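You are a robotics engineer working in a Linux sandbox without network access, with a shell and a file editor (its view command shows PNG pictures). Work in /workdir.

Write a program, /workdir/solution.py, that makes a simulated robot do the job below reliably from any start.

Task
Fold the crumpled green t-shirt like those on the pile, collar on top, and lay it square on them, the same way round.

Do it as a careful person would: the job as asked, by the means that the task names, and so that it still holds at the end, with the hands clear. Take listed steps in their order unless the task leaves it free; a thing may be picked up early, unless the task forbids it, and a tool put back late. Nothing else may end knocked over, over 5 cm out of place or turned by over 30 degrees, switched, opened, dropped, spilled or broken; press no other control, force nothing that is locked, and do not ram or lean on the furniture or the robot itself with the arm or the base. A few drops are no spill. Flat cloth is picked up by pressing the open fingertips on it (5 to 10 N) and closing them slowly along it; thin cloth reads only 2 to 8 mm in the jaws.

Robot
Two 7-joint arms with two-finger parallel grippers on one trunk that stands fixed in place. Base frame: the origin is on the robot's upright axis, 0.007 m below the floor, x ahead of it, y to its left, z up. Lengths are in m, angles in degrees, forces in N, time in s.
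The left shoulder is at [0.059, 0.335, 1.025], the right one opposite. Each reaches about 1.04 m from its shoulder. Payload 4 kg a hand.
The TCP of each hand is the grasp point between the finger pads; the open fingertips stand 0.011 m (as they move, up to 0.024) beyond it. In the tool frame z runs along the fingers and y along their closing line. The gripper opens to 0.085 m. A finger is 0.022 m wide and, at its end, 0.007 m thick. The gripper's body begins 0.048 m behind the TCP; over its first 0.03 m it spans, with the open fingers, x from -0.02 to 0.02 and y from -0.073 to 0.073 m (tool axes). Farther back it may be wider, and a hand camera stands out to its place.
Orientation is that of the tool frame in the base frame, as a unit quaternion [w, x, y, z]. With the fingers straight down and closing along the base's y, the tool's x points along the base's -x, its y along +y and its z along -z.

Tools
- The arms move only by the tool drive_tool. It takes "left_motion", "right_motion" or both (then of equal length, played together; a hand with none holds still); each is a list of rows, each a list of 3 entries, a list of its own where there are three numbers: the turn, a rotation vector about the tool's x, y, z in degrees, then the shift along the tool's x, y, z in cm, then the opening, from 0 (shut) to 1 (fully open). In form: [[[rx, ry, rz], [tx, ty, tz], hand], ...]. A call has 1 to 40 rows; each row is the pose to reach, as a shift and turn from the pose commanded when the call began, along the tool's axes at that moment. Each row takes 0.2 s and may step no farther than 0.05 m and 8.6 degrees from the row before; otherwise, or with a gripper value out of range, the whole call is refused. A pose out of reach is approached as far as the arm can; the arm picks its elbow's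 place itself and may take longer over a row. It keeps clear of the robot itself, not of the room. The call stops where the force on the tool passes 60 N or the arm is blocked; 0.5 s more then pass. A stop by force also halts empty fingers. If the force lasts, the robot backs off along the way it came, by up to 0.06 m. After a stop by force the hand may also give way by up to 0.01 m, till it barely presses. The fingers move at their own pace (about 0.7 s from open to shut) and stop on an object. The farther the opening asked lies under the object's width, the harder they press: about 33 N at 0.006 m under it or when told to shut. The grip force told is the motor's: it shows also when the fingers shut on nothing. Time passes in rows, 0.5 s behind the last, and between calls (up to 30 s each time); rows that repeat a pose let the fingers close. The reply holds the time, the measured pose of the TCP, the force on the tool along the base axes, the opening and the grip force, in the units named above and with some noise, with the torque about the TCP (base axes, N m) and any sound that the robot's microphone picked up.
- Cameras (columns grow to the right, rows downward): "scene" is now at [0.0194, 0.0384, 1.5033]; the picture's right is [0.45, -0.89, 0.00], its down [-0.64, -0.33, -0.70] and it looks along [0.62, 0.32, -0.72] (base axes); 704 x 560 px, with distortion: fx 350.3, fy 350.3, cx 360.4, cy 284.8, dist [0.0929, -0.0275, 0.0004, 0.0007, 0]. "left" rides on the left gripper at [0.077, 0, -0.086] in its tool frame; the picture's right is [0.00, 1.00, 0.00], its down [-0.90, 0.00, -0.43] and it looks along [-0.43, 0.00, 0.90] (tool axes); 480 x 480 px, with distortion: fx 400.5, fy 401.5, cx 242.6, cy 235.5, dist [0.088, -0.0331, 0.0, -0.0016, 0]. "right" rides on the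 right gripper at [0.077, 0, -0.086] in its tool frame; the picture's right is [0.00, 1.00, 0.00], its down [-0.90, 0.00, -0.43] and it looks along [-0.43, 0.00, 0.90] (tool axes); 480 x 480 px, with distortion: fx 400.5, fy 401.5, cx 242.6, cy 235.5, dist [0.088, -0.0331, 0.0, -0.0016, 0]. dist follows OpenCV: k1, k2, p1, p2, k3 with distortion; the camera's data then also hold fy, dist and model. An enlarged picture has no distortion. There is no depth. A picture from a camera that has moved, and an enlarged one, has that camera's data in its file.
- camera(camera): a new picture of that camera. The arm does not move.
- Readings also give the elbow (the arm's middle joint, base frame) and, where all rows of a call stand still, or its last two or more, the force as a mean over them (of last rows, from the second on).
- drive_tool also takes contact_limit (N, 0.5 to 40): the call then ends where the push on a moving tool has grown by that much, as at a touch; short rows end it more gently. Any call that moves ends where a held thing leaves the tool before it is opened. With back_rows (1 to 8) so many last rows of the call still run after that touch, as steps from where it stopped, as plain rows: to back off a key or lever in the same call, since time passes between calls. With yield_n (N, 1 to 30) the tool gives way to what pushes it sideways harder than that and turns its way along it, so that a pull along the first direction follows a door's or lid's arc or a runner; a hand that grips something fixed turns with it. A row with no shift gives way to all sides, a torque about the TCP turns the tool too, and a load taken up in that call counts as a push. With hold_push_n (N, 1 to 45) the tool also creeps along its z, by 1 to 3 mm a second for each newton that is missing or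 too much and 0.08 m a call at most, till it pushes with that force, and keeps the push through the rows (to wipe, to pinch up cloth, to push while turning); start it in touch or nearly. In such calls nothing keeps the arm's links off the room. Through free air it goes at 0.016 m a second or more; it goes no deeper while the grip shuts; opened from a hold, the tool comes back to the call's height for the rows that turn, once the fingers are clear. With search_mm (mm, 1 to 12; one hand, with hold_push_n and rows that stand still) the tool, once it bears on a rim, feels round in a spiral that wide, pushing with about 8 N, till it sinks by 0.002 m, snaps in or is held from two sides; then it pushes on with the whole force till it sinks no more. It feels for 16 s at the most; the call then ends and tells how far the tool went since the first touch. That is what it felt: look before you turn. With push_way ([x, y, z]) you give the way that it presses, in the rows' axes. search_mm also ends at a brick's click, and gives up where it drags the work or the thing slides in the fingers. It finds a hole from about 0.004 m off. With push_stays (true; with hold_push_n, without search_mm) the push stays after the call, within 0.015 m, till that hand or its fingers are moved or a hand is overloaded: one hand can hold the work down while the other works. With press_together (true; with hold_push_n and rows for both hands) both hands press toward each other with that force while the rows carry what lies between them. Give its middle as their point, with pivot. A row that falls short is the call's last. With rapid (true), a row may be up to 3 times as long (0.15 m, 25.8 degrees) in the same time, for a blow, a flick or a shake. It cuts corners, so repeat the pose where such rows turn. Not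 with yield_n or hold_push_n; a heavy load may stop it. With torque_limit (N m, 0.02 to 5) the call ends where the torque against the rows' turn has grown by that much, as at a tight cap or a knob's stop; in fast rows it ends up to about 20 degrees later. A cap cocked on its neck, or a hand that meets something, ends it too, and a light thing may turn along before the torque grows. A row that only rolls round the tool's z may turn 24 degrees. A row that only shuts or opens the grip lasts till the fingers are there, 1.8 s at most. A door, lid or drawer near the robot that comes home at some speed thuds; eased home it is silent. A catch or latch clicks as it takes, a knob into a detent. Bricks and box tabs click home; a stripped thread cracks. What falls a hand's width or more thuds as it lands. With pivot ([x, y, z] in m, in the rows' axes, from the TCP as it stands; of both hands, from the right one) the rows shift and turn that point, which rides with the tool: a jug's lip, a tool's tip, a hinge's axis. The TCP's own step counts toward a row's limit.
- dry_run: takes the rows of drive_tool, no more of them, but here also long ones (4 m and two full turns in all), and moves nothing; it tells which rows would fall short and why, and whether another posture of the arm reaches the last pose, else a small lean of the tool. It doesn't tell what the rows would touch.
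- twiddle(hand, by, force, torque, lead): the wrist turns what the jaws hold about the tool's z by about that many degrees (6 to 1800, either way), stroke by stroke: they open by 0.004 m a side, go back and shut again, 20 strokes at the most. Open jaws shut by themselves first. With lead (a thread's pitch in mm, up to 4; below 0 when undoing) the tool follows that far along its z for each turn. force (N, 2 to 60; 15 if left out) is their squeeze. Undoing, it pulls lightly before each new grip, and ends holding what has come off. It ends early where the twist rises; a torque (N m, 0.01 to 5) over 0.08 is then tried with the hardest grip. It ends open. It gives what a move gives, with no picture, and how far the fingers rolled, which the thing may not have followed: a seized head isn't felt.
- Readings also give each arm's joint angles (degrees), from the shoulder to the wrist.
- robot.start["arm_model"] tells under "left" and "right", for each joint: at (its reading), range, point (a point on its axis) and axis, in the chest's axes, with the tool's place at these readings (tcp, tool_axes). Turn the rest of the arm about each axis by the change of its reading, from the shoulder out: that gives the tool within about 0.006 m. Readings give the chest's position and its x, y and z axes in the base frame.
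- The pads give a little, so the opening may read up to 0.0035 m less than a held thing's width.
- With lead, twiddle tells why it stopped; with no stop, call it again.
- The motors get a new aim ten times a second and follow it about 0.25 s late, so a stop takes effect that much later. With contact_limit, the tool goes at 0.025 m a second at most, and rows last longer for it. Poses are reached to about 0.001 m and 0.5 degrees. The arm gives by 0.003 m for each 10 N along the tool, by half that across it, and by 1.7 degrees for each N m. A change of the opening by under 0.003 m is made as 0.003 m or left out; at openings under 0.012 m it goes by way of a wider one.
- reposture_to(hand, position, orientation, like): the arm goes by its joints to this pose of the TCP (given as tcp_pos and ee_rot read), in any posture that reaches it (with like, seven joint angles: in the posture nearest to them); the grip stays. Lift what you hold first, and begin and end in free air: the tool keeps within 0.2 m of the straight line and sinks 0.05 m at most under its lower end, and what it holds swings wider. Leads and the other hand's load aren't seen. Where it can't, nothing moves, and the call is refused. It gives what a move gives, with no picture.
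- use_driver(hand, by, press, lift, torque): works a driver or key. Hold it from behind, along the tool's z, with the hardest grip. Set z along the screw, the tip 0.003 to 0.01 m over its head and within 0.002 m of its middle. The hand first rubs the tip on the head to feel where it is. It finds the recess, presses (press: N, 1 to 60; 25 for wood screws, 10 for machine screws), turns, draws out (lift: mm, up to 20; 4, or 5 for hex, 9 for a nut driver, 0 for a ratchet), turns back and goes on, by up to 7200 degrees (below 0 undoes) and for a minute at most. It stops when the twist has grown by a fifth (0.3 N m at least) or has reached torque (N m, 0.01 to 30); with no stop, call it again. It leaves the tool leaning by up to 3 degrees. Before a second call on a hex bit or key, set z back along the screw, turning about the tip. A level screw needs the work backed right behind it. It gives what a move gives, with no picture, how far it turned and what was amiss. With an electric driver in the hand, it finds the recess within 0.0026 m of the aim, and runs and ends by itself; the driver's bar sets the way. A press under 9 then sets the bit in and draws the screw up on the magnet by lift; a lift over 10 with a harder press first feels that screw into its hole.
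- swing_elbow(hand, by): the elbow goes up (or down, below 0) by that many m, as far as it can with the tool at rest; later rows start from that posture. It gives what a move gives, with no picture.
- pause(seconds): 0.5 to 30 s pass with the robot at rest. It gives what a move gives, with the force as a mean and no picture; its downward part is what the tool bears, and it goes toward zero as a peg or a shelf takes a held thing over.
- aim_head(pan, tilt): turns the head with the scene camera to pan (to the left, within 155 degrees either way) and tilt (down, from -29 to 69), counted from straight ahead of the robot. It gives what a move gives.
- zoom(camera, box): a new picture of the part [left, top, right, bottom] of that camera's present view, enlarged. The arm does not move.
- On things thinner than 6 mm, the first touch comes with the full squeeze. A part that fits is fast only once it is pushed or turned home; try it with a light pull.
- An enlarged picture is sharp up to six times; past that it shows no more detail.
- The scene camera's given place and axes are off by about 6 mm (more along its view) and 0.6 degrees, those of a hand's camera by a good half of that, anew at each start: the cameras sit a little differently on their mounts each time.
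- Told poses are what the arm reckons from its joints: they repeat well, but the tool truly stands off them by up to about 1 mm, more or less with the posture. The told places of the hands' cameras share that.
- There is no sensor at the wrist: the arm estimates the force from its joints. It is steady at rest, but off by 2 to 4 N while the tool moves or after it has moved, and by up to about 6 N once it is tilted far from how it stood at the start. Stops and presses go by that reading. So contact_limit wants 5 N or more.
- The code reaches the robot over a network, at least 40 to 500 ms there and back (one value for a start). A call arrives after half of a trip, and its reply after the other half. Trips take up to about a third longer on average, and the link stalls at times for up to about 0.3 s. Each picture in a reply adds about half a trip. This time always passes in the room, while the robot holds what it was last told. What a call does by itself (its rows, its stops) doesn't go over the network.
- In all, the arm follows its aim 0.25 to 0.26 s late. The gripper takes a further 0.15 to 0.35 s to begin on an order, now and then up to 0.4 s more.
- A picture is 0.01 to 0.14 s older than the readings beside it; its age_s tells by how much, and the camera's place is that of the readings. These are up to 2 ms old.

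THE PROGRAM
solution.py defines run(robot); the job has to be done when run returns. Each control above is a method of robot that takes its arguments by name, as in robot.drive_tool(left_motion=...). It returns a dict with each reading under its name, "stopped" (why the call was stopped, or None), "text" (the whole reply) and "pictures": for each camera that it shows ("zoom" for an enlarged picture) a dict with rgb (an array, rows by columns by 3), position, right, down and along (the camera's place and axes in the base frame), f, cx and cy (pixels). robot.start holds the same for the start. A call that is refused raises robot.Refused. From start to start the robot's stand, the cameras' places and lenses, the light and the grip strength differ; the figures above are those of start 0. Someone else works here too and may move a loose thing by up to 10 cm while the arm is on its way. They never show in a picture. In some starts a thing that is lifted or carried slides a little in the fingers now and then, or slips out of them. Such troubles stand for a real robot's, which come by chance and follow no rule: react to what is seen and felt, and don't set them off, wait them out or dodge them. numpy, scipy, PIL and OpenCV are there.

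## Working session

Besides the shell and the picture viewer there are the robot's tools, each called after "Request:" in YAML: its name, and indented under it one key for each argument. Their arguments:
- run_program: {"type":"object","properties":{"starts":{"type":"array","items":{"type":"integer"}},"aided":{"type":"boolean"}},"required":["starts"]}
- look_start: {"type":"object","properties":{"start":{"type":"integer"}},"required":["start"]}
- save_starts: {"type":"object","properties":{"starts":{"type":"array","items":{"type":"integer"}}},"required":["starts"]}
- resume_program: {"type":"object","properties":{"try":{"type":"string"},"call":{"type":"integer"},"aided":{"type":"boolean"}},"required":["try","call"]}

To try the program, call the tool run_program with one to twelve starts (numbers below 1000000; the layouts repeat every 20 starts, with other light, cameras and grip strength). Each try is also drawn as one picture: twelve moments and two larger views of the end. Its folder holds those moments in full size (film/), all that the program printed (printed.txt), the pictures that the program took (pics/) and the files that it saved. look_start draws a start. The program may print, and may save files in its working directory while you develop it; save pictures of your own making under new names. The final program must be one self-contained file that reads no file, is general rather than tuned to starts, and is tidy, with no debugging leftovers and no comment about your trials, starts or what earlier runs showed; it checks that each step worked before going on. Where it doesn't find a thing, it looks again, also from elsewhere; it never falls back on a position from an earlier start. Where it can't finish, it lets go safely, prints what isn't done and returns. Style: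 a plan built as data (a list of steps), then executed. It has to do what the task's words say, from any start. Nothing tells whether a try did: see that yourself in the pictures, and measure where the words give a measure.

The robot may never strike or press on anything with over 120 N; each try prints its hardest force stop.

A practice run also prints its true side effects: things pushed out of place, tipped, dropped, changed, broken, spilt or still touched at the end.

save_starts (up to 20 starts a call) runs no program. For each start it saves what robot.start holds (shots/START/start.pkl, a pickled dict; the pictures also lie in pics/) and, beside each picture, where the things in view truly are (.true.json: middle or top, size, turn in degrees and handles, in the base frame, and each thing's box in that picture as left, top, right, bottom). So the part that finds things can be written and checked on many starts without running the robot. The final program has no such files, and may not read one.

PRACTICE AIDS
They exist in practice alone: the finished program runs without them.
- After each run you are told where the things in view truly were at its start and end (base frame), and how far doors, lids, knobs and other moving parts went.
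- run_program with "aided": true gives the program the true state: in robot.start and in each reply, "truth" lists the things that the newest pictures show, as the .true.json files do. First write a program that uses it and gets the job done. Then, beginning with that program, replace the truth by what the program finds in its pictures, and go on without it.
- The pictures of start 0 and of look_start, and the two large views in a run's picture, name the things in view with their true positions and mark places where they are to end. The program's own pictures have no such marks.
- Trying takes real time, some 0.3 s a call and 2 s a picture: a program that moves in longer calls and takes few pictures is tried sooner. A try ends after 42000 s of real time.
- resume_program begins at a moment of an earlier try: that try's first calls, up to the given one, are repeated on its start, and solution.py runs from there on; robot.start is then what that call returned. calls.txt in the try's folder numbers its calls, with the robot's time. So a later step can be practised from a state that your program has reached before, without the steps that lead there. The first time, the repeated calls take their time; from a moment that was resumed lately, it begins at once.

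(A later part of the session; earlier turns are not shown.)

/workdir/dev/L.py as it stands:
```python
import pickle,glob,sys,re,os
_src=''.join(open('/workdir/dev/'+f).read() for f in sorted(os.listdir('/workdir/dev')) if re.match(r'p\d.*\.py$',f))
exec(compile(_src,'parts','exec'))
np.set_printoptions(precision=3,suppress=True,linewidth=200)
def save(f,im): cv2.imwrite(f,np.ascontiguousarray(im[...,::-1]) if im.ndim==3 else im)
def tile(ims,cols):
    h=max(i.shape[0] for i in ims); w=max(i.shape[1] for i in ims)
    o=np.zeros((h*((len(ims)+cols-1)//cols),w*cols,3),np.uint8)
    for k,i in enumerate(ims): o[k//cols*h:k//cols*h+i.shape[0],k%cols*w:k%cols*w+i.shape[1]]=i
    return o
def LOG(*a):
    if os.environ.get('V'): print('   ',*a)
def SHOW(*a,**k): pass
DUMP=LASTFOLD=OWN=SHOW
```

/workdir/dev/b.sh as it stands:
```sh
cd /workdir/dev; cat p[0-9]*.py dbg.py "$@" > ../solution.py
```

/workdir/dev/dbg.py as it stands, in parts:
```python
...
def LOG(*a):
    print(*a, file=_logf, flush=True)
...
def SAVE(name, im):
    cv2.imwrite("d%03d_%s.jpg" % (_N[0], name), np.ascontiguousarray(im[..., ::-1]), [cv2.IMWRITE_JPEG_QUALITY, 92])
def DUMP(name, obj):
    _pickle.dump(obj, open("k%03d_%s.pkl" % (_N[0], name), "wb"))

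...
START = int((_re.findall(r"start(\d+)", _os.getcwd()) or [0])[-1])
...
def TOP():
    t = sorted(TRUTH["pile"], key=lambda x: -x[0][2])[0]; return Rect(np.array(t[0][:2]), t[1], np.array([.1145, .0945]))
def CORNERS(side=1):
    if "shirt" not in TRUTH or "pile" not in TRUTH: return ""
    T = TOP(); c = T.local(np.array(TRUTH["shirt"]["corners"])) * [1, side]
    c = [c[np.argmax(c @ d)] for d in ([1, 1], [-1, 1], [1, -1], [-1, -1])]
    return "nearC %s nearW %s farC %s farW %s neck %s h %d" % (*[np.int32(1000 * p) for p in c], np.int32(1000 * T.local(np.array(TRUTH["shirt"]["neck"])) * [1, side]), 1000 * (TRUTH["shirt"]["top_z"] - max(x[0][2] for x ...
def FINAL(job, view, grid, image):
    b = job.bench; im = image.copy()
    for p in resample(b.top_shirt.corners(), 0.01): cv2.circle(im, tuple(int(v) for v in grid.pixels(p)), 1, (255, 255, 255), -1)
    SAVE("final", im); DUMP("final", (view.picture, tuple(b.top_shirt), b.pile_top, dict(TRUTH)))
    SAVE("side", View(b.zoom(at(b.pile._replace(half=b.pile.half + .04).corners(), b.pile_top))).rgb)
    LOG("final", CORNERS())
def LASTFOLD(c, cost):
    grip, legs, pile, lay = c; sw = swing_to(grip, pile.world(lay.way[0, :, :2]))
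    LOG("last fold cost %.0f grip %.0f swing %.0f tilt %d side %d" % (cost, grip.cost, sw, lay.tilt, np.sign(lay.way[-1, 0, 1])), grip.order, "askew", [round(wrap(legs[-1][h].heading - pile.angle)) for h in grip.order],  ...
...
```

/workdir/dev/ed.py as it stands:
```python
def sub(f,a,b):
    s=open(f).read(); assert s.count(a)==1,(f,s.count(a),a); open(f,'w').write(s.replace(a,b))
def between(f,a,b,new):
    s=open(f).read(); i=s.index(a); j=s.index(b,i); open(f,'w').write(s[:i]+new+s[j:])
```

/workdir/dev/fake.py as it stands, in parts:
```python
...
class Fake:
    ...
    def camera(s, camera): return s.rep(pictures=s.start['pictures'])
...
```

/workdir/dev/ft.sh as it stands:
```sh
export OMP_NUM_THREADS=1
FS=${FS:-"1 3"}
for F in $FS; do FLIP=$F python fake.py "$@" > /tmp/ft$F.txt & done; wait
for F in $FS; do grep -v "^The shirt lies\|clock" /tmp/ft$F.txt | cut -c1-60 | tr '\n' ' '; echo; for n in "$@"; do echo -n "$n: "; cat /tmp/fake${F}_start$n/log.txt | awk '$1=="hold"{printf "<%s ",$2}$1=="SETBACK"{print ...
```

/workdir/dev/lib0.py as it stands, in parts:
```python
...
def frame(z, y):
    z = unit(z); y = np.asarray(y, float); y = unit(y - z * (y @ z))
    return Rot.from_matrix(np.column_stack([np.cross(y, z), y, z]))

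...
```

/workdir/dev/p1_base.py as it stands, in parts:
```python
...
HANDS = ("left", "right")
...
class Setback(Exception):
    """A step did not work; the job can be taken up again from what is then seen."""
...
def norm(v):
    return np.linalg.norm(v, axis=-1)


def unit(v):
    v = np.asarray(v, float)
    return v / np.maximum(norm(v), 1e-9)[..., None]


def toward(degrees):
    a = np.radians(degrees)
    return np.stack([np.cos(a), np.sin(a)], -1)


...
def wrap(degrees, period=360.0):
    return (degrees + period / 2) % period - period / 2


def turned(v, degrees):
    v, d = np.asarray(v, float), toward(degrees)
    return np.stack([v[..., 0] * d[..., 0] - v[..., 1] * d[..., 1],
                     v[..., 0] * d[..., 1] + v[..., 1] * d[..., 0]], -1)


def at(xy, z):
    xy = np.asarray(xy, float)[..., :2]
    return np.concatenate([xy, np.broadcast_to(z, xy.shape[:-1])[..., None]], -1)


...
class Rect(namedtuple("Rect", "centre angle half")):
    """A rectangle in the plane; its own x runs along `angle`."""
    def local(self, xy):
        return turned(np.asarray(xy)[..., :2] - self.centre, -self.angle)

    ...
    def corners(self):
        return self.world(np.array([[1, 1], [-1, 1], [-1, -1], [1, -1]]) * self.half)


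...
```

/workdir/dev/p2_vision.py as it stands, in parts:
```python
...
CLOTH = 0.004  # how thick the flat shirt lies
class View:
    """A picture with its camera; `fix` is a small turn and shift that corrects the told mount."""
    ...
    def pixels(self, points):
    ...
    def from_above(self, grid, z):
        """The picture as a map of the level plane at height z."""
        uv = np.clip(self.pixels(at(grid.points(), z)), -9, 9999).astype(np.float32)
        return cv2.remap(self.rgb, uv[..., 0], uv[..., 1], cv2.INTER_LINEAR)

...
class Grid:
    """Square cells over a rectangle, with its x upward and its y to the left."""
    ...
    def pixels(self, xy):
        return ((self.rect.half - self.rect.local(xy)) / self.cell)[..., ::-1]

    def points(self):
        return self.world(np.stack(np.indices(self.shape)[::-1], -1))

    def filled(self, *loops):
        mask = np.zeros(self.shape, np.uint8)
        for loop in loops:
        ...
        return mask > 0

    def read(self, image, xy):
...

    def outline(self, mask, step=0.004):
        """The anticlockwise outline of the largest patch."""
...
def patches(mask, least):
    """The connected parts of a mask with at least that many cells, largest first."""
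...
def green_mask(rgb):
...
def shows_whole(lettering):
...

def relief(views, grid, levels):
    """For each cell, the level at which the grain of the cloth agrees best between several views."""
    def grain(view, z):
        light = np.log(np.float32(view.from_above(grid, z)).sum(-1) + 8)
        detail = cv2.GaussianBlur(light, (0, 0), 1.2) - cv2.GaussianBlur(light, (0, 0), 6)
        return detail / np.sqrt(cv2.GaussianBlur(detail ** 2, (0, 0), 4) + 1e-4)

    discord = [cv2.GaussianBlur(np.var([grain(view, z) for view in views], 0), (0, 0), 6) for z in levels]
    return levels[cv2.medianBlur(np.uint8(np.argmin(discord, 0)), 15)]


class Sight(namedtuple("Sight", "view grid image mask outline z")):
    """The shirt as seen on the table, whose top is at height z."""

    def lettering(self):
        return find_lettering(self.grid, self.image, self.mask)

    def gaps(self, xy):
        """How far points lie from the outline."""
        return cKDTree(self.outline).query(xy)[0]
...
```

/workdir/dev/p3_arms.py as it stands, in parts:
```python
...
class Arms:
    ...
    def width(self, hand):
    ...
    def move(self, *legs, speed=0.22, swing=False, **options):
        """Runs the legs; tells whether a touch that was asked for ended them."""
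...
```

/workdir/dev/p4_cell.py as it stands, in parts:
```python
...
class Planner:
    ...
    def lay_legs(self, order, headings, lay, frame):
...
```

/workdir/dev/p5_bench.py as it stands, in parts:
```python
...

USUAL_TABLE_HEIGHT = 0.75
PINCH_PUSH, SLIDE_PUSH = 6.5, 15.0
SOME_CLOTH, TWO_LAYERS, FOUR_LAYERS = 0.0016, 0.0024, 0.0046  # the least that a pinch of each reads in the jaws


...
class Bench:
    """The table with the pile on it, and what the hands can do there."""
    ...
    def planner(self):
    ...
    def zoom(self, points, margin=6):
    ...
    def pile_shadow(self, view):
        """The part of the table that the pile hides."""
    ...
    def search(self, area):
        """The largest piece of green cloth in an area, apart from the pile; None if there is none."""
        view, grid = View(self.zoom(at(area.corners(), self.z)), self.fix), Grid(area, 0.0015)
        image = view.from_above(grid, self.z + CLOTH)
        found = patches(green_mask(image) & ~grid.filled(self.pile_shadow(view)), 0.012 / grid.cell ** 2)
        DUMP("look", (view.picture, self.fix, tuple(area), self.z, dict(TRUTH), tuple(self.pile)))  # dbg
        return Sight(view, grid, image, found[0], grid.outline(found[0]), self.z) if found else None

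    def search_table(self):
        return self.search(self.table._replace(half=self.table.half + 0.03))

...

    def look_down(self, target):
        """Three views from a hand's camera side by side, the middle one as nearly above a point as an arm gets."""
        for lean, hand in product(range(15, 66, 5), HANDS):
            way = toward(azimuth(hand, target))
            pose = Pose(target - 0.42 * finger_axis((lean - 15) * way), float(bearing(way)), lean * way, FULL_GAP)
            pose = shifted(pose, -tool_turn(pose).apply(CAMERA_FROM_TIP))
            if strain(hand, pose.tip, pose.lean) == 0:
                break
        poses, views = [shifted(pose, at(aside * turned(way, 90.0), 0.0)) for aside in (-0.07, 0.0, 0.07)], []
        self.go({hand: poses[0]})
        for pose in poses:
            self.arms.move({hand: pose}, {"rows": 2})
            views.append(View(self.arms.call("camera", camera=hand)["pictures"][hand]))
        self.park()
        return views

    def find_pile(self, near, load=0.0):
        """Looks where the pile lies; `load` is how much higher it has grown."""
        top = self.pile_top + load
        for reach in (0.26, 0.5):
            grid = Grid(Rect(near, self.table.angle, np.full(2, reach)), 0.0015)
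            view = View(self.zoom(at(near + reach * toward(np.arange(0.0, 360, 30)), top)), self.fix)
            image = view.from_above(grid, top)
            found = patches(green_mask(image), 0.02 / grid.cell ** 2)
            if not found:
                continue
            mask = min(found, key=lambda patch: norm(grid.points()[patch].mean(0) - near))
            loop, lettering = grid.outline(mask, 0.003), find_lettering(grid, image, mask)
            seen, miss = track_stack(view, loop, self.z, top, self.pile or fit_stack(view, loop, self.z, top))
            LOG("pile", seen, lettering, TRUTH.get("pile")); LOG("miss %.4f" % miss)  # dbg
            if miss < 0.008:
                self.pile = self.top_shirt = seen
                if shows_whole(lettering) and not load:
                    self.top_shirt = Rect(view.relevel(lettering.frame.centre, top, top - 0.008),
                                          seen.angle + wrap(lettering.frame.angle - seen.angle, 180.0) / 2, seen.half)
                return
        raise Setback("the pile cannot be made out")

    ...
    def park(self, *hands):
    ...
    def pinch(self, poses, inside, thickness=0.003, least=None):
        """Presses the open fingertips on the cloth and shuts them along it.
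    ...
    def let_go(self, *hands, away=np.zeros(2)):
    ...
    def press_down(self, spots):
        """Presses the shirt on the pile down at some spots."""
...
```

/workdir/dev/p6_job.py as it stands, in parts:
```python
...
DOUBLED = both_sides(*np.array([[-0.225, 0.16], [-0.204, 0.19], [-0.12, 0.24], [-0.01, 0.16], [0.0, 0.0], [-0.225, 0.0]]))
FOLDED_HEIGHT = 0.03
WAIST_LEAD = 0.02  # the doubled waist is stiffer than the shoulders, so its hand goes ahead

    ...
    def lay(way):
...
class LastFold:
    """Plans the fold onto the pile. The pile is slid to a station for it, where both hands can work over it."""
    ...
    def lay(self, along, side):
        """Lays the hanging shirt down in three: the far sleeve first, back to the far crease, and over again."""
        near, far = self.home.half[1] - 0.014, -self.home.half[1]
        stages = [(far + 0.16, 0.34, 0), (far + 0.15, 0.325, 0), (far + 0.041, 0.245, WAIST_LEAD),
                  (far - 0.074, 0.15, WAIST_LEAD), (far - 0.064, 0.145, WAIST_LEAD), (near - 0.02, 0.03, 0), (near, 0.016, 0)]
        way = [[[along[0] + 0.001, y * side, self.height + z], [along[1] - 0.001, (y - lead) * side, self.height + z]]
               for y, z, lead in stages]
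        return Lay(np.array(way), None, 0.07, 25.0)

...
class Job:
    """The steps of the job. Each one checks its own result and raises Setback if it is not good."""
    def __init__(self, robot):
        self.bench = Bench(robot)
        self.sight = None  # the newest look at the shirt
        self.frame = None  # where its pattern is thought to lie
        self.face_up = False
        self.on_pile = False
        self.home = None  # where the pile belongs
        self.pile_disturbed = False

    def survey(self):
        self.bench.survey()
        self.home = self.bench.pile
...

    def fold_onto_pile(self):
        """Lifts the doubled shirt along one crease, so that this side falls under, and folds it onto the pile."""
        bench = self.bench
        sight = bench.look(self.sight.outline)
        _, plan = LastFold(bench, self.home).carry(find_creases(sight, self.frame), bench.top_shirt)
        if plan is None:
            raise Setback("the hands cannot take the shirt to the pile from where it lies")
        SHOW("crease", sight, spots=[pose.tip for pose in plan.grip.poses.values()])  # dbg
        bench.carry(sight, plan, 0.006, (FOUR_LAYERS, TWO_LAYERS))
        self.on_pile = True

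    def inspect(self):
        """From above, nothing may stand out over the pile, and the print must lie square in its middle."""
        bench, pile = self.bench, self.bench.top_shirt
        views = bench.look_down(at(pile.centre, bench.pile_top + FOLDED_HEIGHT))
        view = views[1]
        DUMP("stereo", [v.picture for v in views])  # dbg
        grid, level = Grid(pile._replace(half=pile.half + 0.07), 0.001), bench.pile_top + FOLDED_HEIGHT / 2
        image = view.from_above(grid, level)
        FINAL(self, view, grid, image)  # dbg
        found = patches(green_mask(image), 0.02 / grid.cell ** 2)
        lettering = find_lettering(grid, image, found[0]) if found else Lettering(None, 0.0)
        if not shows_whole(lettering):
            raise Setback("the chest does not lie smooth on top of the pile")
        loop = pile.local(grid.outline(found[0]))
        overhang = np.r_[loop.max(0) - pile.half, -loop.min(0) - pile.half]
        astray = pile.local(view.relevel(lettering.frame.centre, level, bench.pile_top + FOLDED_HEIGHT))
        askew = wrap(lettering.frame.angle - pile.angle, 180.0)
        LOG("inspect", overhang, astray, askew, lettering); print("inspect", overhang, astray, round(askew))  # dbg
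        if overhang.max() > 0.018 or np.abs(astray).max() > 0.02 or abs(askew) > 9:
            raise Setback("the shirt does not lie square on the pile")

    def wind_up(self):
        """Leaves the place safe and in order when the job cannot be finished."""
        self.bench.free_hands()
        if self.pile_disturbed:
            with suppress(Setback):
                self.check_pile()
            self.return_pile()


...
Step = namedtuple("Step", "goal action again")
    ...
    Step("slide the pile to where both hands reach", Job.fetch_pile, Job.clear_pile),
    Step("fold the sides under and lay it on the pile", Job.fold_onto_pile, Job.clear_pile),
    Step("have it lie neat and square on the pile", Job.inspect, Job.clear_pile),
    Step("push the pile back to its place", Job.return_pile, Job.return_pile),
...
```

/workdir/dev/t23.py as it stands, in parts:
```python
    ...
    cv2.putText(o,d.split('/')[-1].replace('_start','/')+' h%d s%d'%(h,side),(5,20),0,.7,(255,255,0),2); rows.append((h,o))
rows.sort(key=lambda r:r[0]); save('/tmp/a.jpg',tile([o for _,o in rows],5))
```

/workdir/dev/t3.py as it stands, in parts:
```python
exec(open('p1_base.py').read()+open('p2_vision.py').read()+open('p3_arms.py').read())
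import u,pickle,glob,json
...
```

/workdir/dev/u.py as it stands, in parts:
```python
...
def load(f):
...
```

```bash
cd /workdir/dev; grep -c "def relief" p2_vision.py; cat > /tmp/e.py <<'EOF'
from ed import *
s=open('p2_vision.py').read().rstrip('\n')
s+='''


def find_cloth(view, grid, z, *hidden):
    """The largest piece of green cloth on a surface at height z, outside the `hidden` loops; None if there is none."""
    image = view.from_above(grid, z + CLOTH)
    found = patches(green_mask(image) & ~grid.filled(*hidden), 0.012 / grid.cell ** 2)
    return Sight(view, grid, image, found[0], grid.outline(found[0]), z) if found else None


class Scan:
    """A stack of shirts in three views from above; z is the height at which it was felt before it had a load."""

    def __init__(self, views, stack, z):
        self.views, self.z = views, z
        self.inner, self.outer = (Grid(stack._replace(half=stack.half + more), 0.001) for more in (-0.02, 0.07))
        self.heights = relief(views, self.inner, z + np.arange(-0.026, 0.07, 0.002))

    def cloth(self, view, height):
        sight = find_cloth(view, self.outer, self.z + height - CLOTH)
        if sight is None:
            raise Setback("the pile is not where it was")
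        return sight

    def chest(self, height):
        """The frame of the print on top, which lies that much higher than z."""
        lettering = self.cloth(self.views[1], height).lettering()
        if not shows_whole(lettering):
            raise Setback("the print does not show whole on top of the pile")
        return lettering.frame

    def reach(self, start, way, height):
        """How far the cloth reaches from a point in one direction, as seen from the best place for that side."""
        view = max(self.views, key=lambda view: view.eye[:2] @ way)
        return np.max((self.cloth(view, height).outline - start) @ way)


'''
open('p2_vision.py','w').write(s)
between('p5_bench.py','        view, grid = View(self.zoom(at(area.corners()','    def search_table','''        view = View(self.zoom(at(area.corners(), self.z)), self.fix)
        DUMP("look", (view.picture, self.fix, tuple(area), self.z, dict(TRUTH), tuple(self.pile)))  # dbg
        return find_cloth(view, Grid(area, 0.0015), self.z, self.pile_shadow(view))

''')
sub('p5_bench.py','''    def look_down(self, target):
        """Three views from a hand's camera side by side, the middle one as nearly above a point as an arm gets."""
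''','''    def scan_pile(self):
        """Looks at the pile with a hand's camera from three places side by side, as nearly above it as an arm gets."""
        target = at(self.top_shirt.centre, self.pile_top + FOLDED_HEIGHT)
''')
sub('p5_bench.py','''        self.park()
        return views
''','''        self.park()
        DUMP("scan", ([v.picture for v in views], tuple(self.top_shirt), self.pile_top, dict(TRUTH)))  # dbg
        return Scan(views, self.top_shirt, self.pile_top)
''')
sub('p5_bench.py','''USUAL_TABLE_HEIGHT = 0.75
''','''USUAL_TABLE_HEIGHT = 0.75
FOLDED_HEIGHT = 0.03
PRINT_SAG = 0.008  # how far the print of the pile's top shirt lies under the height at which that is felt
''')
sub('p5_bench.py','top, top - 0.008)','top, top - PRINT_SAG)')
sub('p6_job.py','FOLDED_HEIGHT = 0.03\n','')
sub('p6_job.py','''        self.pile_disturbed = False

''','''        self.pile_disturbed = False
        self.bare = self.loaded = None  # scans of the pile without the shirt and with it

''')
sub('p6_job.py','''    def fold_onto_pile(self):''','''    def measure_pile(self):
        """Scans the bare pile, so that the shirt can later be compared with it through the same camera."""
        self.bare = self.bench.scan_pile()
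        if norm(self.bare.chest(-PRINT_SAG).centre - self.bench.top_shirt.centre) > 0.025:
            raise Setback("the pile is not where it was")

    def fold_onto_pile(self):''')
between('p6_job.py','    def inspect(self):','    def wind_up','''    def thickness(self):
        """A map of how high the shirt stands on the pile."""
        return self.loaded.heights - np.median(self.bare.heights) - PRINT_SAG

    def smooth(self):
        """Presses down the highest lumps of the folded shirt."""
        self.loaded = self.bench.scan_pile()
        thickness, places, lumps = self.thickness(), self.loaded.inner.points(), []
        FINAL(self, "laid")  # dbg
        while thickness.max() > LUMP and len(lumps) < 3:
            lumps.append(places.reshape(-1, 2)[np.argmax(cv2.GaussianBlur(thickness, (0, 0), 4))])
            thickness[norm(places - lumps[-1]) < 0.025] = LUMP - 0.004
        if lumps:
            self.bench.press_down(lumps)
            self.loaded = self.bench.scan_pile()

    def inspect(self):
        """The shirt must lie flat, nothing may stand out over the pile, and the print must lie square in its middle."""
        bare, chest = self.bare.chest(-PRINT_SAG), self.loaded.chest(np.median(self.thickness()))
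        pile = self.bench.top_shirt._replace(centre=bare.centre)
        overhang = [self.loaded.reach(pile.centre, toward(pile.angle + 90 * k), 0.012) - pile.half[k % 2] for k in range(4)]
        astray, askew = pile.local(chest.centre), wrap(chest.angle - pile.angle, 180.0)
        FINAL(self, "final"); LOG("inspect", np.array(overhang), astray, round(askew, 1), "thick %.3f" % self.thickness().max()); print("inspect", np.array(overhang), astray, round(askew), "%.3f" % self.thickness().max())  # dbg
        if max(overhang) > 0.018 or np.abs(astray).max() > 0.02 or abs(askew) > 9:
            raise Setback("the shirt does not lie square on the pile")
        if self.thickness().max() > THICKEST:
            raise Setback("the shirt does not lie flat on the pile")

''')
sub('p6_job.py','WAIST_LEAD = 0.02 ','LUMP, THICKEST = 0.034, 0.043\nWAIST_LEAD = 0.02 ')
sub('p6_job.py','''    Step("fold the sides under''','''    Step("measure the pile from above", Job.measure_pile, Job.fetch_pile),
    Step("fold the sides under''')
sub('p6_job.py','''    Step("have it lie neat''','''    Step("smooth it down", Job.smooth, Job.clear_pile),
    Step("have it lie neat''')
between('p6_job.py','        near, far = self.home.half[1] - 0.014','        way = [[[along[0]','''        near, far = self.home.half[1] - 0.014, -self.home.half[1]
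        stages = [(far + y, z, lead) for y, z, lead in TUNE["zig"]] + [(near - 0.02, 0.03, 0), (near, 0.016, 0)]
''')
between('dbg.py','def FINAL','def LASTFOLD','''def FINAL(job, name):
    b = job.bench; im = job.loaded.views[1].from_above(job.loaded.outer, b.pile_top + 0.015)
    SAVE(name, im)
    SAVE("side", View(b.zoom(at(b.pile._replace(half=b.pile.half + .04).corners(), b.pile_top))).rgb)
    LOG(name, CORNERS(getattr(b, "side", 1)), "seen %.3f" % job.thickness().max())
''')
EOF
PYTHONPATH=. python /tmp/e.py
cat > v1.py <<'EOF'

LAST_RESTART = 300.0
ZIGS = dict(
    A=[(.16, .34, 0), (.15, .325, 0), (.041, .245, .02), (-.074, .15, .02), (-.064, .145, .02)],
    B=[(.245, .34, 0), (.245, .325, 0), (.225, .205, 0), (.006, .2, 0), (-.074, .15, .005), (-.064, .145, .005)],
    C=[(.19, .34, 0), (.185, .325, 0), (.125, .225, 0), (.09, .212, 0), (0, .207, 0), (-.074, .15, .005), (-.064, .145, .005)],
    F=[(.16, .34, 0), (.15, .325, 0), (.085, .25, 0), (.016, .24, 0), (-.07, .15, .005), (-.06, .145, .005)],
    K=[(.245, .34, 0), (.245, .325, 0), (.225, .205, 0), (.15, .2, 0), (.06, .165, 0), (-.075, .16, .005), (-.03, .145, .005)],
    L=[(.19, .34, 0), (.18, .325, 0), (.11, .25, .03), (.05, .228, .045), (0, .21, .035), (-.074, .15, .01), (-.064, .145, .01)])
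TUNE = dict(zig=ZIGS["A"])
STARTS = [3000, 3001, 3002, 3003, 3004, 3005, 3006, 3009, 2014, 2019, 107, 2009]
_k = STARTS.index(START) if START in STARTS else START % 12
_carry = Bench.carry
def _carry2(b, sight, plan, thickness=0.003, least=(SOME_CLOTH,) * 2):
    if plan.lay.cover is not None or getattr(b, "tried", 0): return _carry(b, sight, plan, thickness, least)
    arms, order = b.arms, plan.grip.order
    b.pinch(plan.grip.poses, sight.outline.mean(0), thickness, dict(zip(order, least)))
    b.tried = 1
    arms.move(*plan.legs[:6])
    side = np.sign(plan.lay.way[-1, 0, 1]); along = plan.lay.way[-1, :, 0] - [0.001, -0.001]; last = LastFold(b, plan.frame); usual = TUNE["zig"]
    headings = [plan.legs[-1][h].heading for h in order]; up = []
    names = list(ZIGS); names = names[_k % 6:] + names[:_k % 6]
    if _k >= 6: names = names[::-1]
    for name in names + names[:3]:
        TUNE["zig"] = ZIGS[name]; lay = last.lay(along, side); TUNE["zig"] = usual
        legs = b.planner().lay_legs(order, headings, lay, plan.frame)
        if not legs: LOG("zig", name, "impossible"); continue
        try:
            arms.move(*up, {**legs[0], "speed": 0.12}, {**legs[0], "rows": 3}, *legs[1:-3])
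            SAVE("far" + name, View(b.zoom(at(b.pile._replace(half=b.pile.half + .06).corners(), b.pile_top))).rgb)
            LOG("far", name, "own", np.int32(1000 * np.c_[TOP().local(np.array(TRUTH["shirt"]["own_corners"])) * [1, side], np.array(TRUTH["shirt"]["own_corners"])[:, 2] - b.pile_top]).tolist() if "shirt" in TRUTH else "")
            arms.move(*legs[-3:])
        except Setback as e: LOG("zig", name, e); continue
        SAVE("zig" + name, View(b.zoom(at(b.pile._replace(half=b.pile.half + .06).corners(), b.pile_top))).rgb)
        LOG("zig", name, CORNERS(side), "w", [arms.width(h) for h in order])
        way = lay.way[[-1, -1, -1]].copy(); way[:, :, 1] = 0.04 * side; way[:, :, 2] = last.height + 0.2
        up = (b.planner().lay_legs(order, headings, lay._replace(way=way, speed=0.15, tilt=0.0), plan.frame) or [legs[2]])[:1]
    onward = turned(np.subtract(*plan.lay.way[[-1, -2], 1, :2]), plan.frame.angle)
    b.let_go(*HANDS, away=0.035 * unit(onward)); b.park(); b.side = side
Bench.carry = _carry2
def _inspect2(job):
    try: Job.inspect(job)
    except Setback as e: LOG("would be SETBACK", e)
PLAN = [s._replace(action=_inspect2) if s.action is Job.inspect else s for s in PLAN]
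EOF
sh b.sh v1.py; sed -n 30,100p fake.py
```

```text
1
def play(n):
    F = int(os.environ.get("FLIP", 0))
    os.makedirs(f'/tmp/fake{F}_start{n}', exist_ok=True); os.chdir(f'/tmp/fake{F}_start{n}'); os.system('rm -f *')
    g = {}; exec(compile(open('/workdir/solution.py').read(), '/workdir/solution.py', 'exec'), g)
    f = Fake(int(n)); B = g['Bench']; g['DUMP'] = lambda *a: None; g['MOST_SETBACKS'] = 0
    if 'TUNE' in g: g['TUNE']['way'] = 0
    def survey(b):
        for h in g['HANDS']: b.arms.straighten(h)
        b.z = f.z; b.pile_top = f.z + .041
        b.wide = f.start['pictures']['scene']; f.b = b
        heap = np.array(f.truth[0]['centre'][:2]); k = np.array(f.truth[0]['corners']); a = float(g['bearing'](k[0] - k[2])) - 65.8
        T = f.T = g['Rect'](heap, a, None); pc = T.world([-.018, -.373])
        b.table = g['Rect'](T.world([0.0975, 0.024]), a, np.array([.3125, .631])); b.pile = b.top_shirt = g['Rect'](pc, a + 1.5, np.array([.111, .092]))
        paint(heap + .1 * g['toward'](np.arange(0., 360, 72)))
    def paint(poly, frame=None):
        pic = dict(f.start['pictures']['scene']); k = 3
        pic.update(f=pic['f'] * k, fy=pic['fy'] * k, cx=pic['cx'] * k, cy=pic['cy'] * k); im = np.zeros((560 * k, 704 * k, 3), np.uint8) + np.uint8([180, 130, 80]); v = g['View'](pic)
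        fill = lambda p, c, z: cv2.fillPoly(im, [np.int32(8 * v.pixels(g['at'](p, z)))], c, cv2.LINE_AA, shift=3)
        fill(poly, (50, 100, 70), f.z + .004)
        if frame is not None: fill(frame.world(g['Rect'](g['CHEST'], 0., np.array([.022, .052])).corners()), (200, 200, 200), f.z + .01)
        pic['rgb'] = im; f.paint = pic
    trail, carry, plan = B.trail, B.carry, g['Planner'].carry
    def trail2(b, h, **k):
        start, end = trail(b, h, **k); paint(end + g['turned'](np.array([[0, 0], [.36, -.07], [.47, 0], [.36, .07]]), g['bearing'](start - end))); return start, end
    def plan2(*a):
        t = time.time(); r = plan(*a); g['LOG']('plan time %.2f' % (time.time() - t)); return r
    def carry2(b, s, p, *a):
        carry(b, s, p, *a); fr = p.frame; L = p.legs
        g['LOG']('   at %.0f' % g['wrap'](fr.angle - f.T.angle), 'L', *[f.T.local(L[i]['left'].tip) for i in (0, 7, -1)], 'R', *[f.T.local(L[i]['right'].tip) for i in (0, 7, -1)])
        if p.lay.cover is None: return
        if len(p.lay.cover) == 4 and p.lay.cover[0, 1] == .25:
            ends = [L[-1][h].tip[:2] for h in g['HANDS']][::1 if F % 2 else -1]; tr = g['unit'](L[-3]['left'].tip[:2] - L[-1]['left'].tip[:2])
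            for flip in (1, g['MIRROR']):
                P = np.vstack([g['PATTERN'][-5:], g['PATTERN'][:8]]) * flip
                Q = g['turned'](P - (P[0] + P[-1]) / 2, g['bearing'](ends[0] - ends[1]) - g['bearing'](P[0] - P[-1]))
                if Q.mean(0) @ tr > 0:
                    f.n = getattr(f, 'n', 0) + 1; right_way = F < 2 or f.n > 1
                    o = np.mean(ends, 0) - .02 * tr; an = g['bearing'](ends[0] - ends[1]) - g['bearing'](P[0] - P[-1])
                    away = tr @ g['turned'](L[-1]['left'].tip[:2] - L[-1]['right'].tip[:2], -90.) > 0
                    paint(Q + o, g['Rect'](o - g['turned']((P[0] + P[-1]) / 2, an), an, None) if away == right_way else None)
        elif p.lay.speed == .12:
            H = np.array([[-.02, .01], [0, .054], [-.02, .086], [-.02, .157], [-.066, .157], [-.123, .248], [-.204, .189], [-.197, .153], [-.222, .153]])
            paint(fr.world(np.vstack([H, H[::-1] * [1, -1]])), fr)
        else: paint(fr.world(g['PATTERN']), fr)
    def find_pile(b, near, load=0): b.pile = b.top_shirt = b.pile._replace(centre=near); g['LOG']('pile at', f.T.local(near))
    B.survey, B.trail, B.carry, B.find_pile, g['Planner'].carry = survey, trail2, carry2, find_pile, plan2
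    g['PLAN'][6] = g['PLAN'][6]._replace(action=lambda j: j.bench.look_down(g['at'](j.bench.pile.centre, f.z + .07)))
    g['run'](f); print(n, 'clock %.0f' % f.st['clock'])
if __name__ == '__main__':
    for n in sys.argv[1:]: play(n)
```

```bash
cd /workdir/dev; python - <<'EOF'
from ed import *
sub('fake.py',"""    g['PLAN'][6] = g['PLAN'][6]._replace(action=lambda j: j.bench.look_down(g['at'](j.bench.pile.centre, f.z + .07)))
""","""    class Scan:
        def __init__(s, views, stack, z):
            s.views, s.stack = views, stack; s.inner, s.outer = (g['Grid'](stack._replace(half=stack.half + m), .001) for m in (-.02, .07))
            f.scans = getattr(f, 'scans', 0) + 1
            s.heights = z + (f.scans > 1) * (.03 + .02 * np.exp(-g['norm'](stack.local(s.inner.points()) - [-.08, -.06]) / .08))
        def chest(s, h): return s.stack
        def reach(s, *a): return .09
    g['Scan'] = Scan
""")
EOF
FS="0 3" sh ft.sh 0 1 19 107 15; grep -h -E "^zig|^pressed|CRASH|Error" /tmp/fake0_start{0,1,19,107,15}/log.txt | cut -c1-40 | tr '\n' ';'; python - <<'EOF'
from L import *
import time
for f in sorted(glob.glob('/workdir/runs/017*/k*_final.pkl')):
    pic,pile,top,tr=pickle.load(open(f,'rb')); pile=Rect(*pile); vs=[View(p) for p in pickle.load(open(f.replace('final','stereo'),'rb'))]
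    t0=time.time(); s=Scan(vs,pile,top); c=s.chest(.024)
    t=sorted(tr['pile'],key=lambda x:-x[0][2])[0]; T=Rect(np.array(t[0][:2]),t[1],np.array([.1145,.0945])); k=T.local(np.array(tr['shirt']['corners']))
    print(f.split('start')[1][:4],'max %d'%(1000*(s.heights.max()-top)),np.int32(1000*pile.local(c.centre)),np.int32([1000*s.reach(pile.centre,toward(pile.angle+90*k),.012) for k in range(4)]),np.int32(1000*np.r_[k.max(0),-k.min(0)]),'%.1f'%(time.time()-t0))
EOF
```

```text
inspect [-0.021 -0.002 -0.021 -0.002] [0. 0.] 0 0.042 inspect [-0.021 -0.002 -0.021 -0.002] [0. 0.] 0 0.042 inspect [-0.021 -0.002 -0.021 -0.002] [0. 0.] 0 0.042 inspect [-0.021 -0.002 -0.021 -0.002] [0. 0.] 0 0.042 inspect [-0.021 -0.002 -0.021 -0.002] [0. 0.] 0 0.042 
0: #0 c106 sk0 g0 T0 t0 @-48 | <top #0 c118 sk-24 g18 T40 t1 @-72 | #0 c216 sk48 g25 T25 t3 @0 | @2 | LF c93 g34 sw1 T25 s1 -0.224] push 0 lean short 0.152 push 0 lean short 0.034 
1: #0 c44 sk0 g0 T0 t0 @2 | <top #0 c57 sk0 g3 T40 t0 @2 | #0 c146 sk-32 g15 T25 t2 @-30 | @2 | LF c116 g69 sw31 T25 s-1 0.076] push 0 lean short 0.451 
19: #0 c89 sk8 g0 T0 t0 @4 | <top #0 c172 sk8 g21 T40 t0 @4 | #0 c227 sk-32 g77 T25 t4 @-36 | @2 | LF c121 g60 sw38 T25 s-1 -0.273] push 0 lean short 0.101 
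107: #0 c107 sk8 g0 T0 t0 @-32 | <top #0 c134 sk-16 g24 T40 t1 @-56 | #0 c208 sk40 g32 T25 t3 @-0 | @2 | LF c101 g35 sw1 T25 s1 -0.124] push 0 lean short 0.253 push 0 lean short 0.147 push 0 lean short 0.077 
15: #0 c147 sk0 g0 T0 t0 @-4 | <top #0 c318 sk0 g42 T0 t0 @-4 | #0 c380 sk0 g165 T25 t3 @-4 | @2 | LF c169 g72 sw6 T25 s-1 -0.174] push 0 lean short 0.203 push 0 lean short 0.133 push 0 lean short 0.063 
inspect [-0.021 -0.002 -0.021 -0.002] [0. 0.] 0 0.042 inspect [-0.021 -0.002 -0.021 -0.002] [0. 0.] 0 0.042 inspect [-0.021 -0.002 -0.021 -0.002] [0. 0.] 0 0.042 inspect [-0.021 -0.002 -0.021 -0.002] [0. 0.] 0 0.042 inspect [-0.021 -0.002 -0.021 -0.002] [0. 0.] 0 0.042 
0: #0 c106 sk0 g0 T0 t0 @-48 | <top t1 <side t1 #0 c106 sk0 g0 T0 t0 @-48 | <top #0 c106 sk-24 g9 T40 t0 @-72 | #0 c216 sk48 g25 T25 t3 @0 | @2 | LF c93 g34 sw1 T25 s1 -0.224] push 0 lean short 0.152 push 0 lean short 0.034 
1: #0 c44 sk0 g0 T0 t0 @2 | <top #51 c331 sk-80 g3 T0 t2 @102 | #1 c240 sk-40 g84 T25 t3 @142 | @2 | LF c131 g54 sw-141 T25 s1 0.026] push 0 lean short 0.401 
19: #0 c89 sk8 g0 T0 t0 @4 | <top t2 <side #0 c220 sk0 g36 T0 t0 @69 | #0 c248 sk-32 g92 T25 t3 @-36 | @2 | LF c121 g60 sw38 T25 s-1 -0.273] push 0 lean short 0.101 
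107: #0 c107 sk8 g0 T0 t0 @-32 | <top t1 <side t1 #0 c106 sk8 g0 T0 t0 @-32 | <top #0 c113 sk-16 g6 T40 t0 @-56 | #0 c208 sk40 g32 T25 t3 @-0 | @2 | LF c101 g35 sw1 T25 s1 -0.124] push 0 lean short 0.253 push 0 lean short 0.147 push 0 lean short 0.077 
15: #0 c147 sk0 g0 T0 t0 @-4 | <top t2 <side t0 #0 c145 sk0 g0 T0 t0 @-4 | <top #0 c318 sk0 g42 T0 t0 @-4 | #0 c380 sk0 g165 T25 t3 @-4 | @2 | LF c169 g72 sw6 T25 s-1 -0.174] push 0 lean short 0.203 push 0 lean short 0.133 push 0 lean short 0.063 
zig A  w [0.008, 0.008];zig B  w [0.008, 0.008];zig C  w [0.008, 0.008];zig F  w [0.008, 0.008];zig K  w [0.008, 0.008];zig L  w [0.008, 0.008];zig A  w [0.008, 0.008];zig B  w [0.008, 0.008];zig C  w [0.008, 0.008];pressed to 0.016;pressed to 0.016;pressed to 0.012;zig B  w [0.008, 0.008];zig C  w [0.008, 0.008];zig F  w [0.008, 0.008];zig K  w [0.008, 0.008];zig L  w [0.008, 0.008];zig A  w [0.008, 0.008];zig B  w [0.008, 0.008];zig C  w [0.008, 0.008];zig F  w [0.008, 0.008];pressed to 0.012;pressed to 0.012;pressed to 0.012;zig A  w [0.008, 0.008];zig L  w [0.008, 0.008];zig K  w [0.008, 0.008];zig F  w [0.008, 0.008];zig C  w [0.008, 0.008];zig B  w [0.008, 0.008];zig A  w [0.008, 0.008];zig L  w [0.008, 0.008];zig K  w [0.008, 0.008];pressed to 0.012;pressed to 0.012;pressed to 0.012;zig F  w [0.008, 0.008];zig C  w [0.008, 0.008];zig B  w [0.008, 0.008];zig A  w [0.008, 0.008];zig L  w [0.008, 0.008];zig K  w [0.008, 0.008];zig F  w [0.008, 0.008];zig C  w [0.008, 0.008];zig B  w [0.008, 0.008];pressed to 0.012;pressed to 0.016;pressed to 0.012;zig F  w [0.008, 0.008];zig K impossible;zig L  w [0.008, 0.008];zig A  w [0.008, 0.008];zig B impossible;zig C  w [0.008, 0.008];zig F  w [0.008, 0.008];zig K impossible;zig L  w [0.008, 0.008];pressed to 0.012;pressed to 0.012;pressed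 to 0.012;107/ max 41 [5 0] [121  99 109 105] [ 98  90 105 107] 0.8
15/k max 51 [15  0] [126  92 111 105] [112  89 104  94] 0.6
2000 max 35 [3 3] [124 106 113 113] [103  86 102 125] 0.5
2001 max 47 [-3  4] [119  94 120  99] [101  85 112  84] 0.6
2007 max 35 [-1 -4] [119  93 109 102] [113  88 104  89] 0.6
2008 max 45 [-9  2] [115  98 117  95] [110  83 107  93] 0.5
2009 max 31 [-4  2] [107  95 114  96] [109  85 105  97] 0.5
2014 max 57 [3 0] [121  95 123  97] [102  88 103  98] 0.5
2016 max 31 [-7  0] [110  91 115 105] [101  92 113 102] 0.5
2019 max 67 [22 -6] [131  86 102 101] [106  88  94  93] 0.5
47/k max 45 [-1  0] [118  92 116  99] [ 93  92 104  90] 0.6
```

```bash
cd /workdir/dev; cat > t25.py <<'EOF'
from L import *
def relief2(views, grid, levels, a, b, w):
    def grain(view, z):
        light = np.log(np.float32(view.from_above(grid, z)).sum(-1) + 8)
        detail = cv2.GaussianBlur(light, (0, 0), a) - cv2.GaussianBlur(light, (0, 0), b)
        return detail / np.sqrt(cv2.GaussianBlur(detail ** 2, (0, 0), 3) + 1e-5)
    d=[np.var([grain(view, z) for view in views], 0) for z in levels]
    d=[cv2.GaussianBlur(x,(0,0),7)+w*cv2.GaussianBlur(x,(0,0),20) for x in d]
    return levels[cv2.medianBlur(np.uint8(np.argmin(d, 0)), 15)]
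ims=[]
for par in ((1.2,6,0),(1.2,3.5,0),(1.2,3.5,1),(1.5,5,1)):
  out=[]
  for f in sorted(glob.glob('/workdir/runs/017*/k*_final.pkl')):
    pic,pile,top,tr=pickle.load(open(f,'rb')); pile=Rect(*pile); vs=[View(p) for p in pickle.load(open(f.replace('final','stereo'),'rb'))]
    H=relief2(vs,Grid(pile._replace(half=pile.half-.02),.001),top+np.arange(-.026,.07,.002),*par)-top
    ims.append(np.pad(cv2.applyColorMap(np.uint8(np.clip((H+.01)/.07,0,1)*255),cv2.COLORMAP_JET)[...,::-1],((2,2),(2,2),(0,0)))); out.append(round(1000*H.max()))
  print(par,out)
save('/tmp/a.jpg',tile(ims,11))
EOF
python t25.py
```

```text
(1.2, 6, 0) [42, 52, 36, 48, 36, 46, 32, 58, 32, 68, 46]
(1.2, 3.5, 0) [42, 52, 34, 32, 38, 46, 32, 56, 32, 68, 46]
(1.2, 3.5, 1) [40, 50, 34, 32, 36, 44, 30, 54, 28, 68, 44]
(1.5, 5, 1) [40, 50, 34, 32, 34, 44, 30, 54, 28, 68, 44]
```

View /tmp/a.jpg

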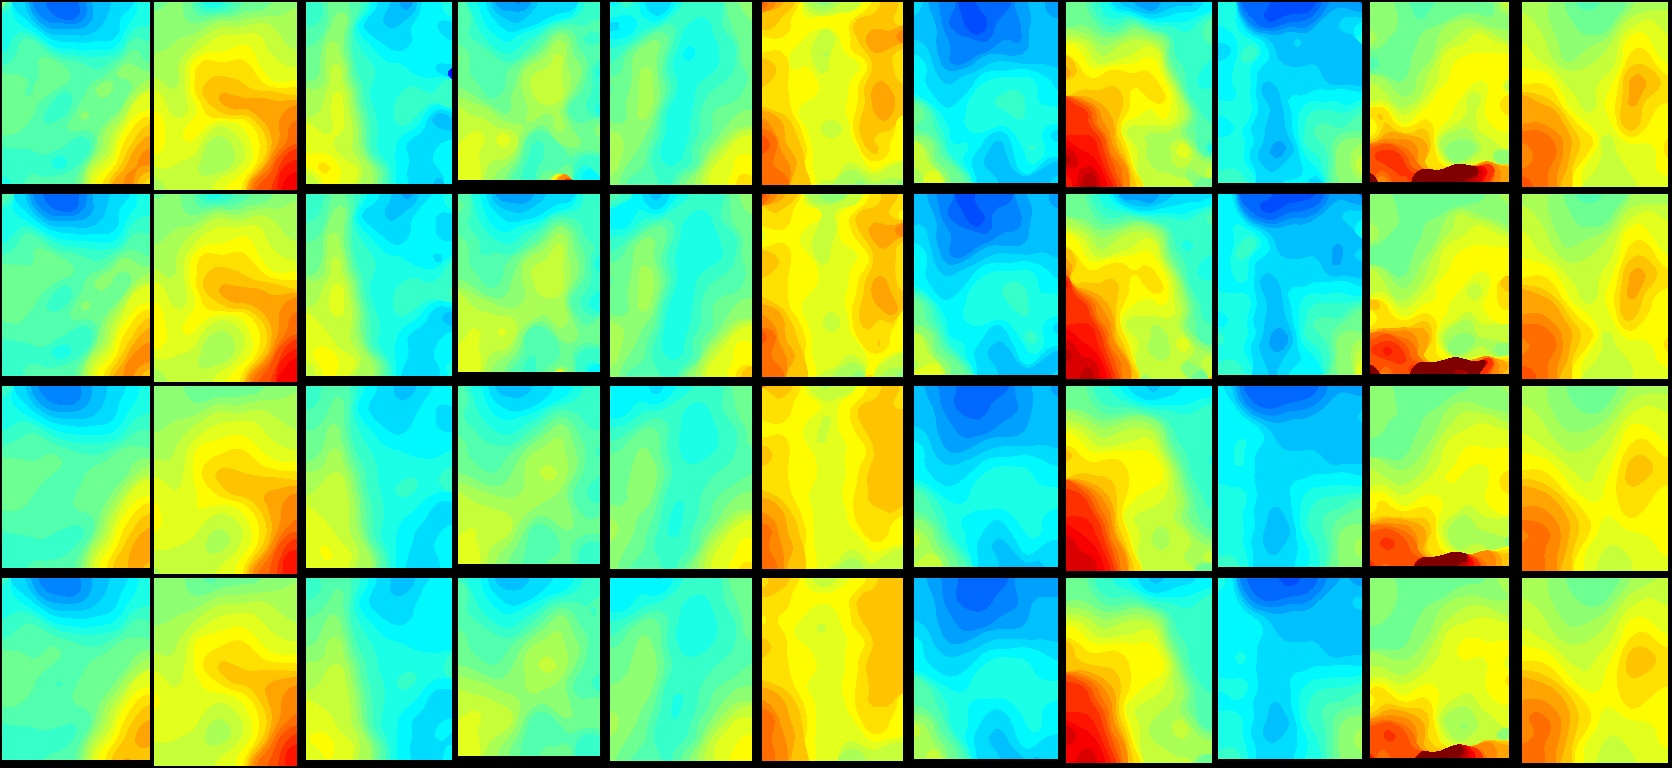

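```bash
cd /workdir/dev; python - <<'EOF'
from ed import *
between('p2_vision.py','def relief(','class Sight(','''def relief(views, grid, levels):
    """For each cell, the level at which the grain of the cloth agrees best between views from along a line."""
    line = unit(grid.pixels(views[-1].eye) - grid.pixels(views[0].eye))

    def grain(view, z):
        light = cv2.GaussianBlur(np.log(np.float32(view.from_above(grid, z)).sum(-1) + 8), (0, 0), 1.4)
        slope = np.stack(np.gradient(light)[::-1], -1) @ line
        return slope / np.sqrt(cv2.GaussianBlur(slope ** 2, (0, 0), 3) + 1e-5)

    discord = [cv2.GaussianBlur(np.var([grain(view, z) for view in views], 0), (0, 0), 8) for z in levels]
    return levels[cv2.medianBlur(np.uint8(np.argmin(discord, 0)), 15)]


''')
sub('t25.py',"((1.2,6,0),(1.2,3.5,0),(1.2,3.5,1),(1.5,5,1))","((),)"); sub('t25.py',"H=relief2","H=relief")
EOF
python t25.py; sh b.sh v1.py; FS=0 sh ft.sh 1 | cut -c1-150
```

```text
() [42, 50, 34, 32, 40, 46, 32, 56, 30, 50, 46]
inspect [-0.021 -0.002 -0.021 -0.002] [0. 0.] 0 0.042 
1: #0 c44 sk0 g0 T0 t0 @2 | <top #0 c57 sk0 g3 T40 t0 @2 | #0 c146 sk-32 g15 T25 t2 @-30 | @2 | LF c116 g69 sw31 T25 s-1 0.076] push 0 lean short 0.45
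```

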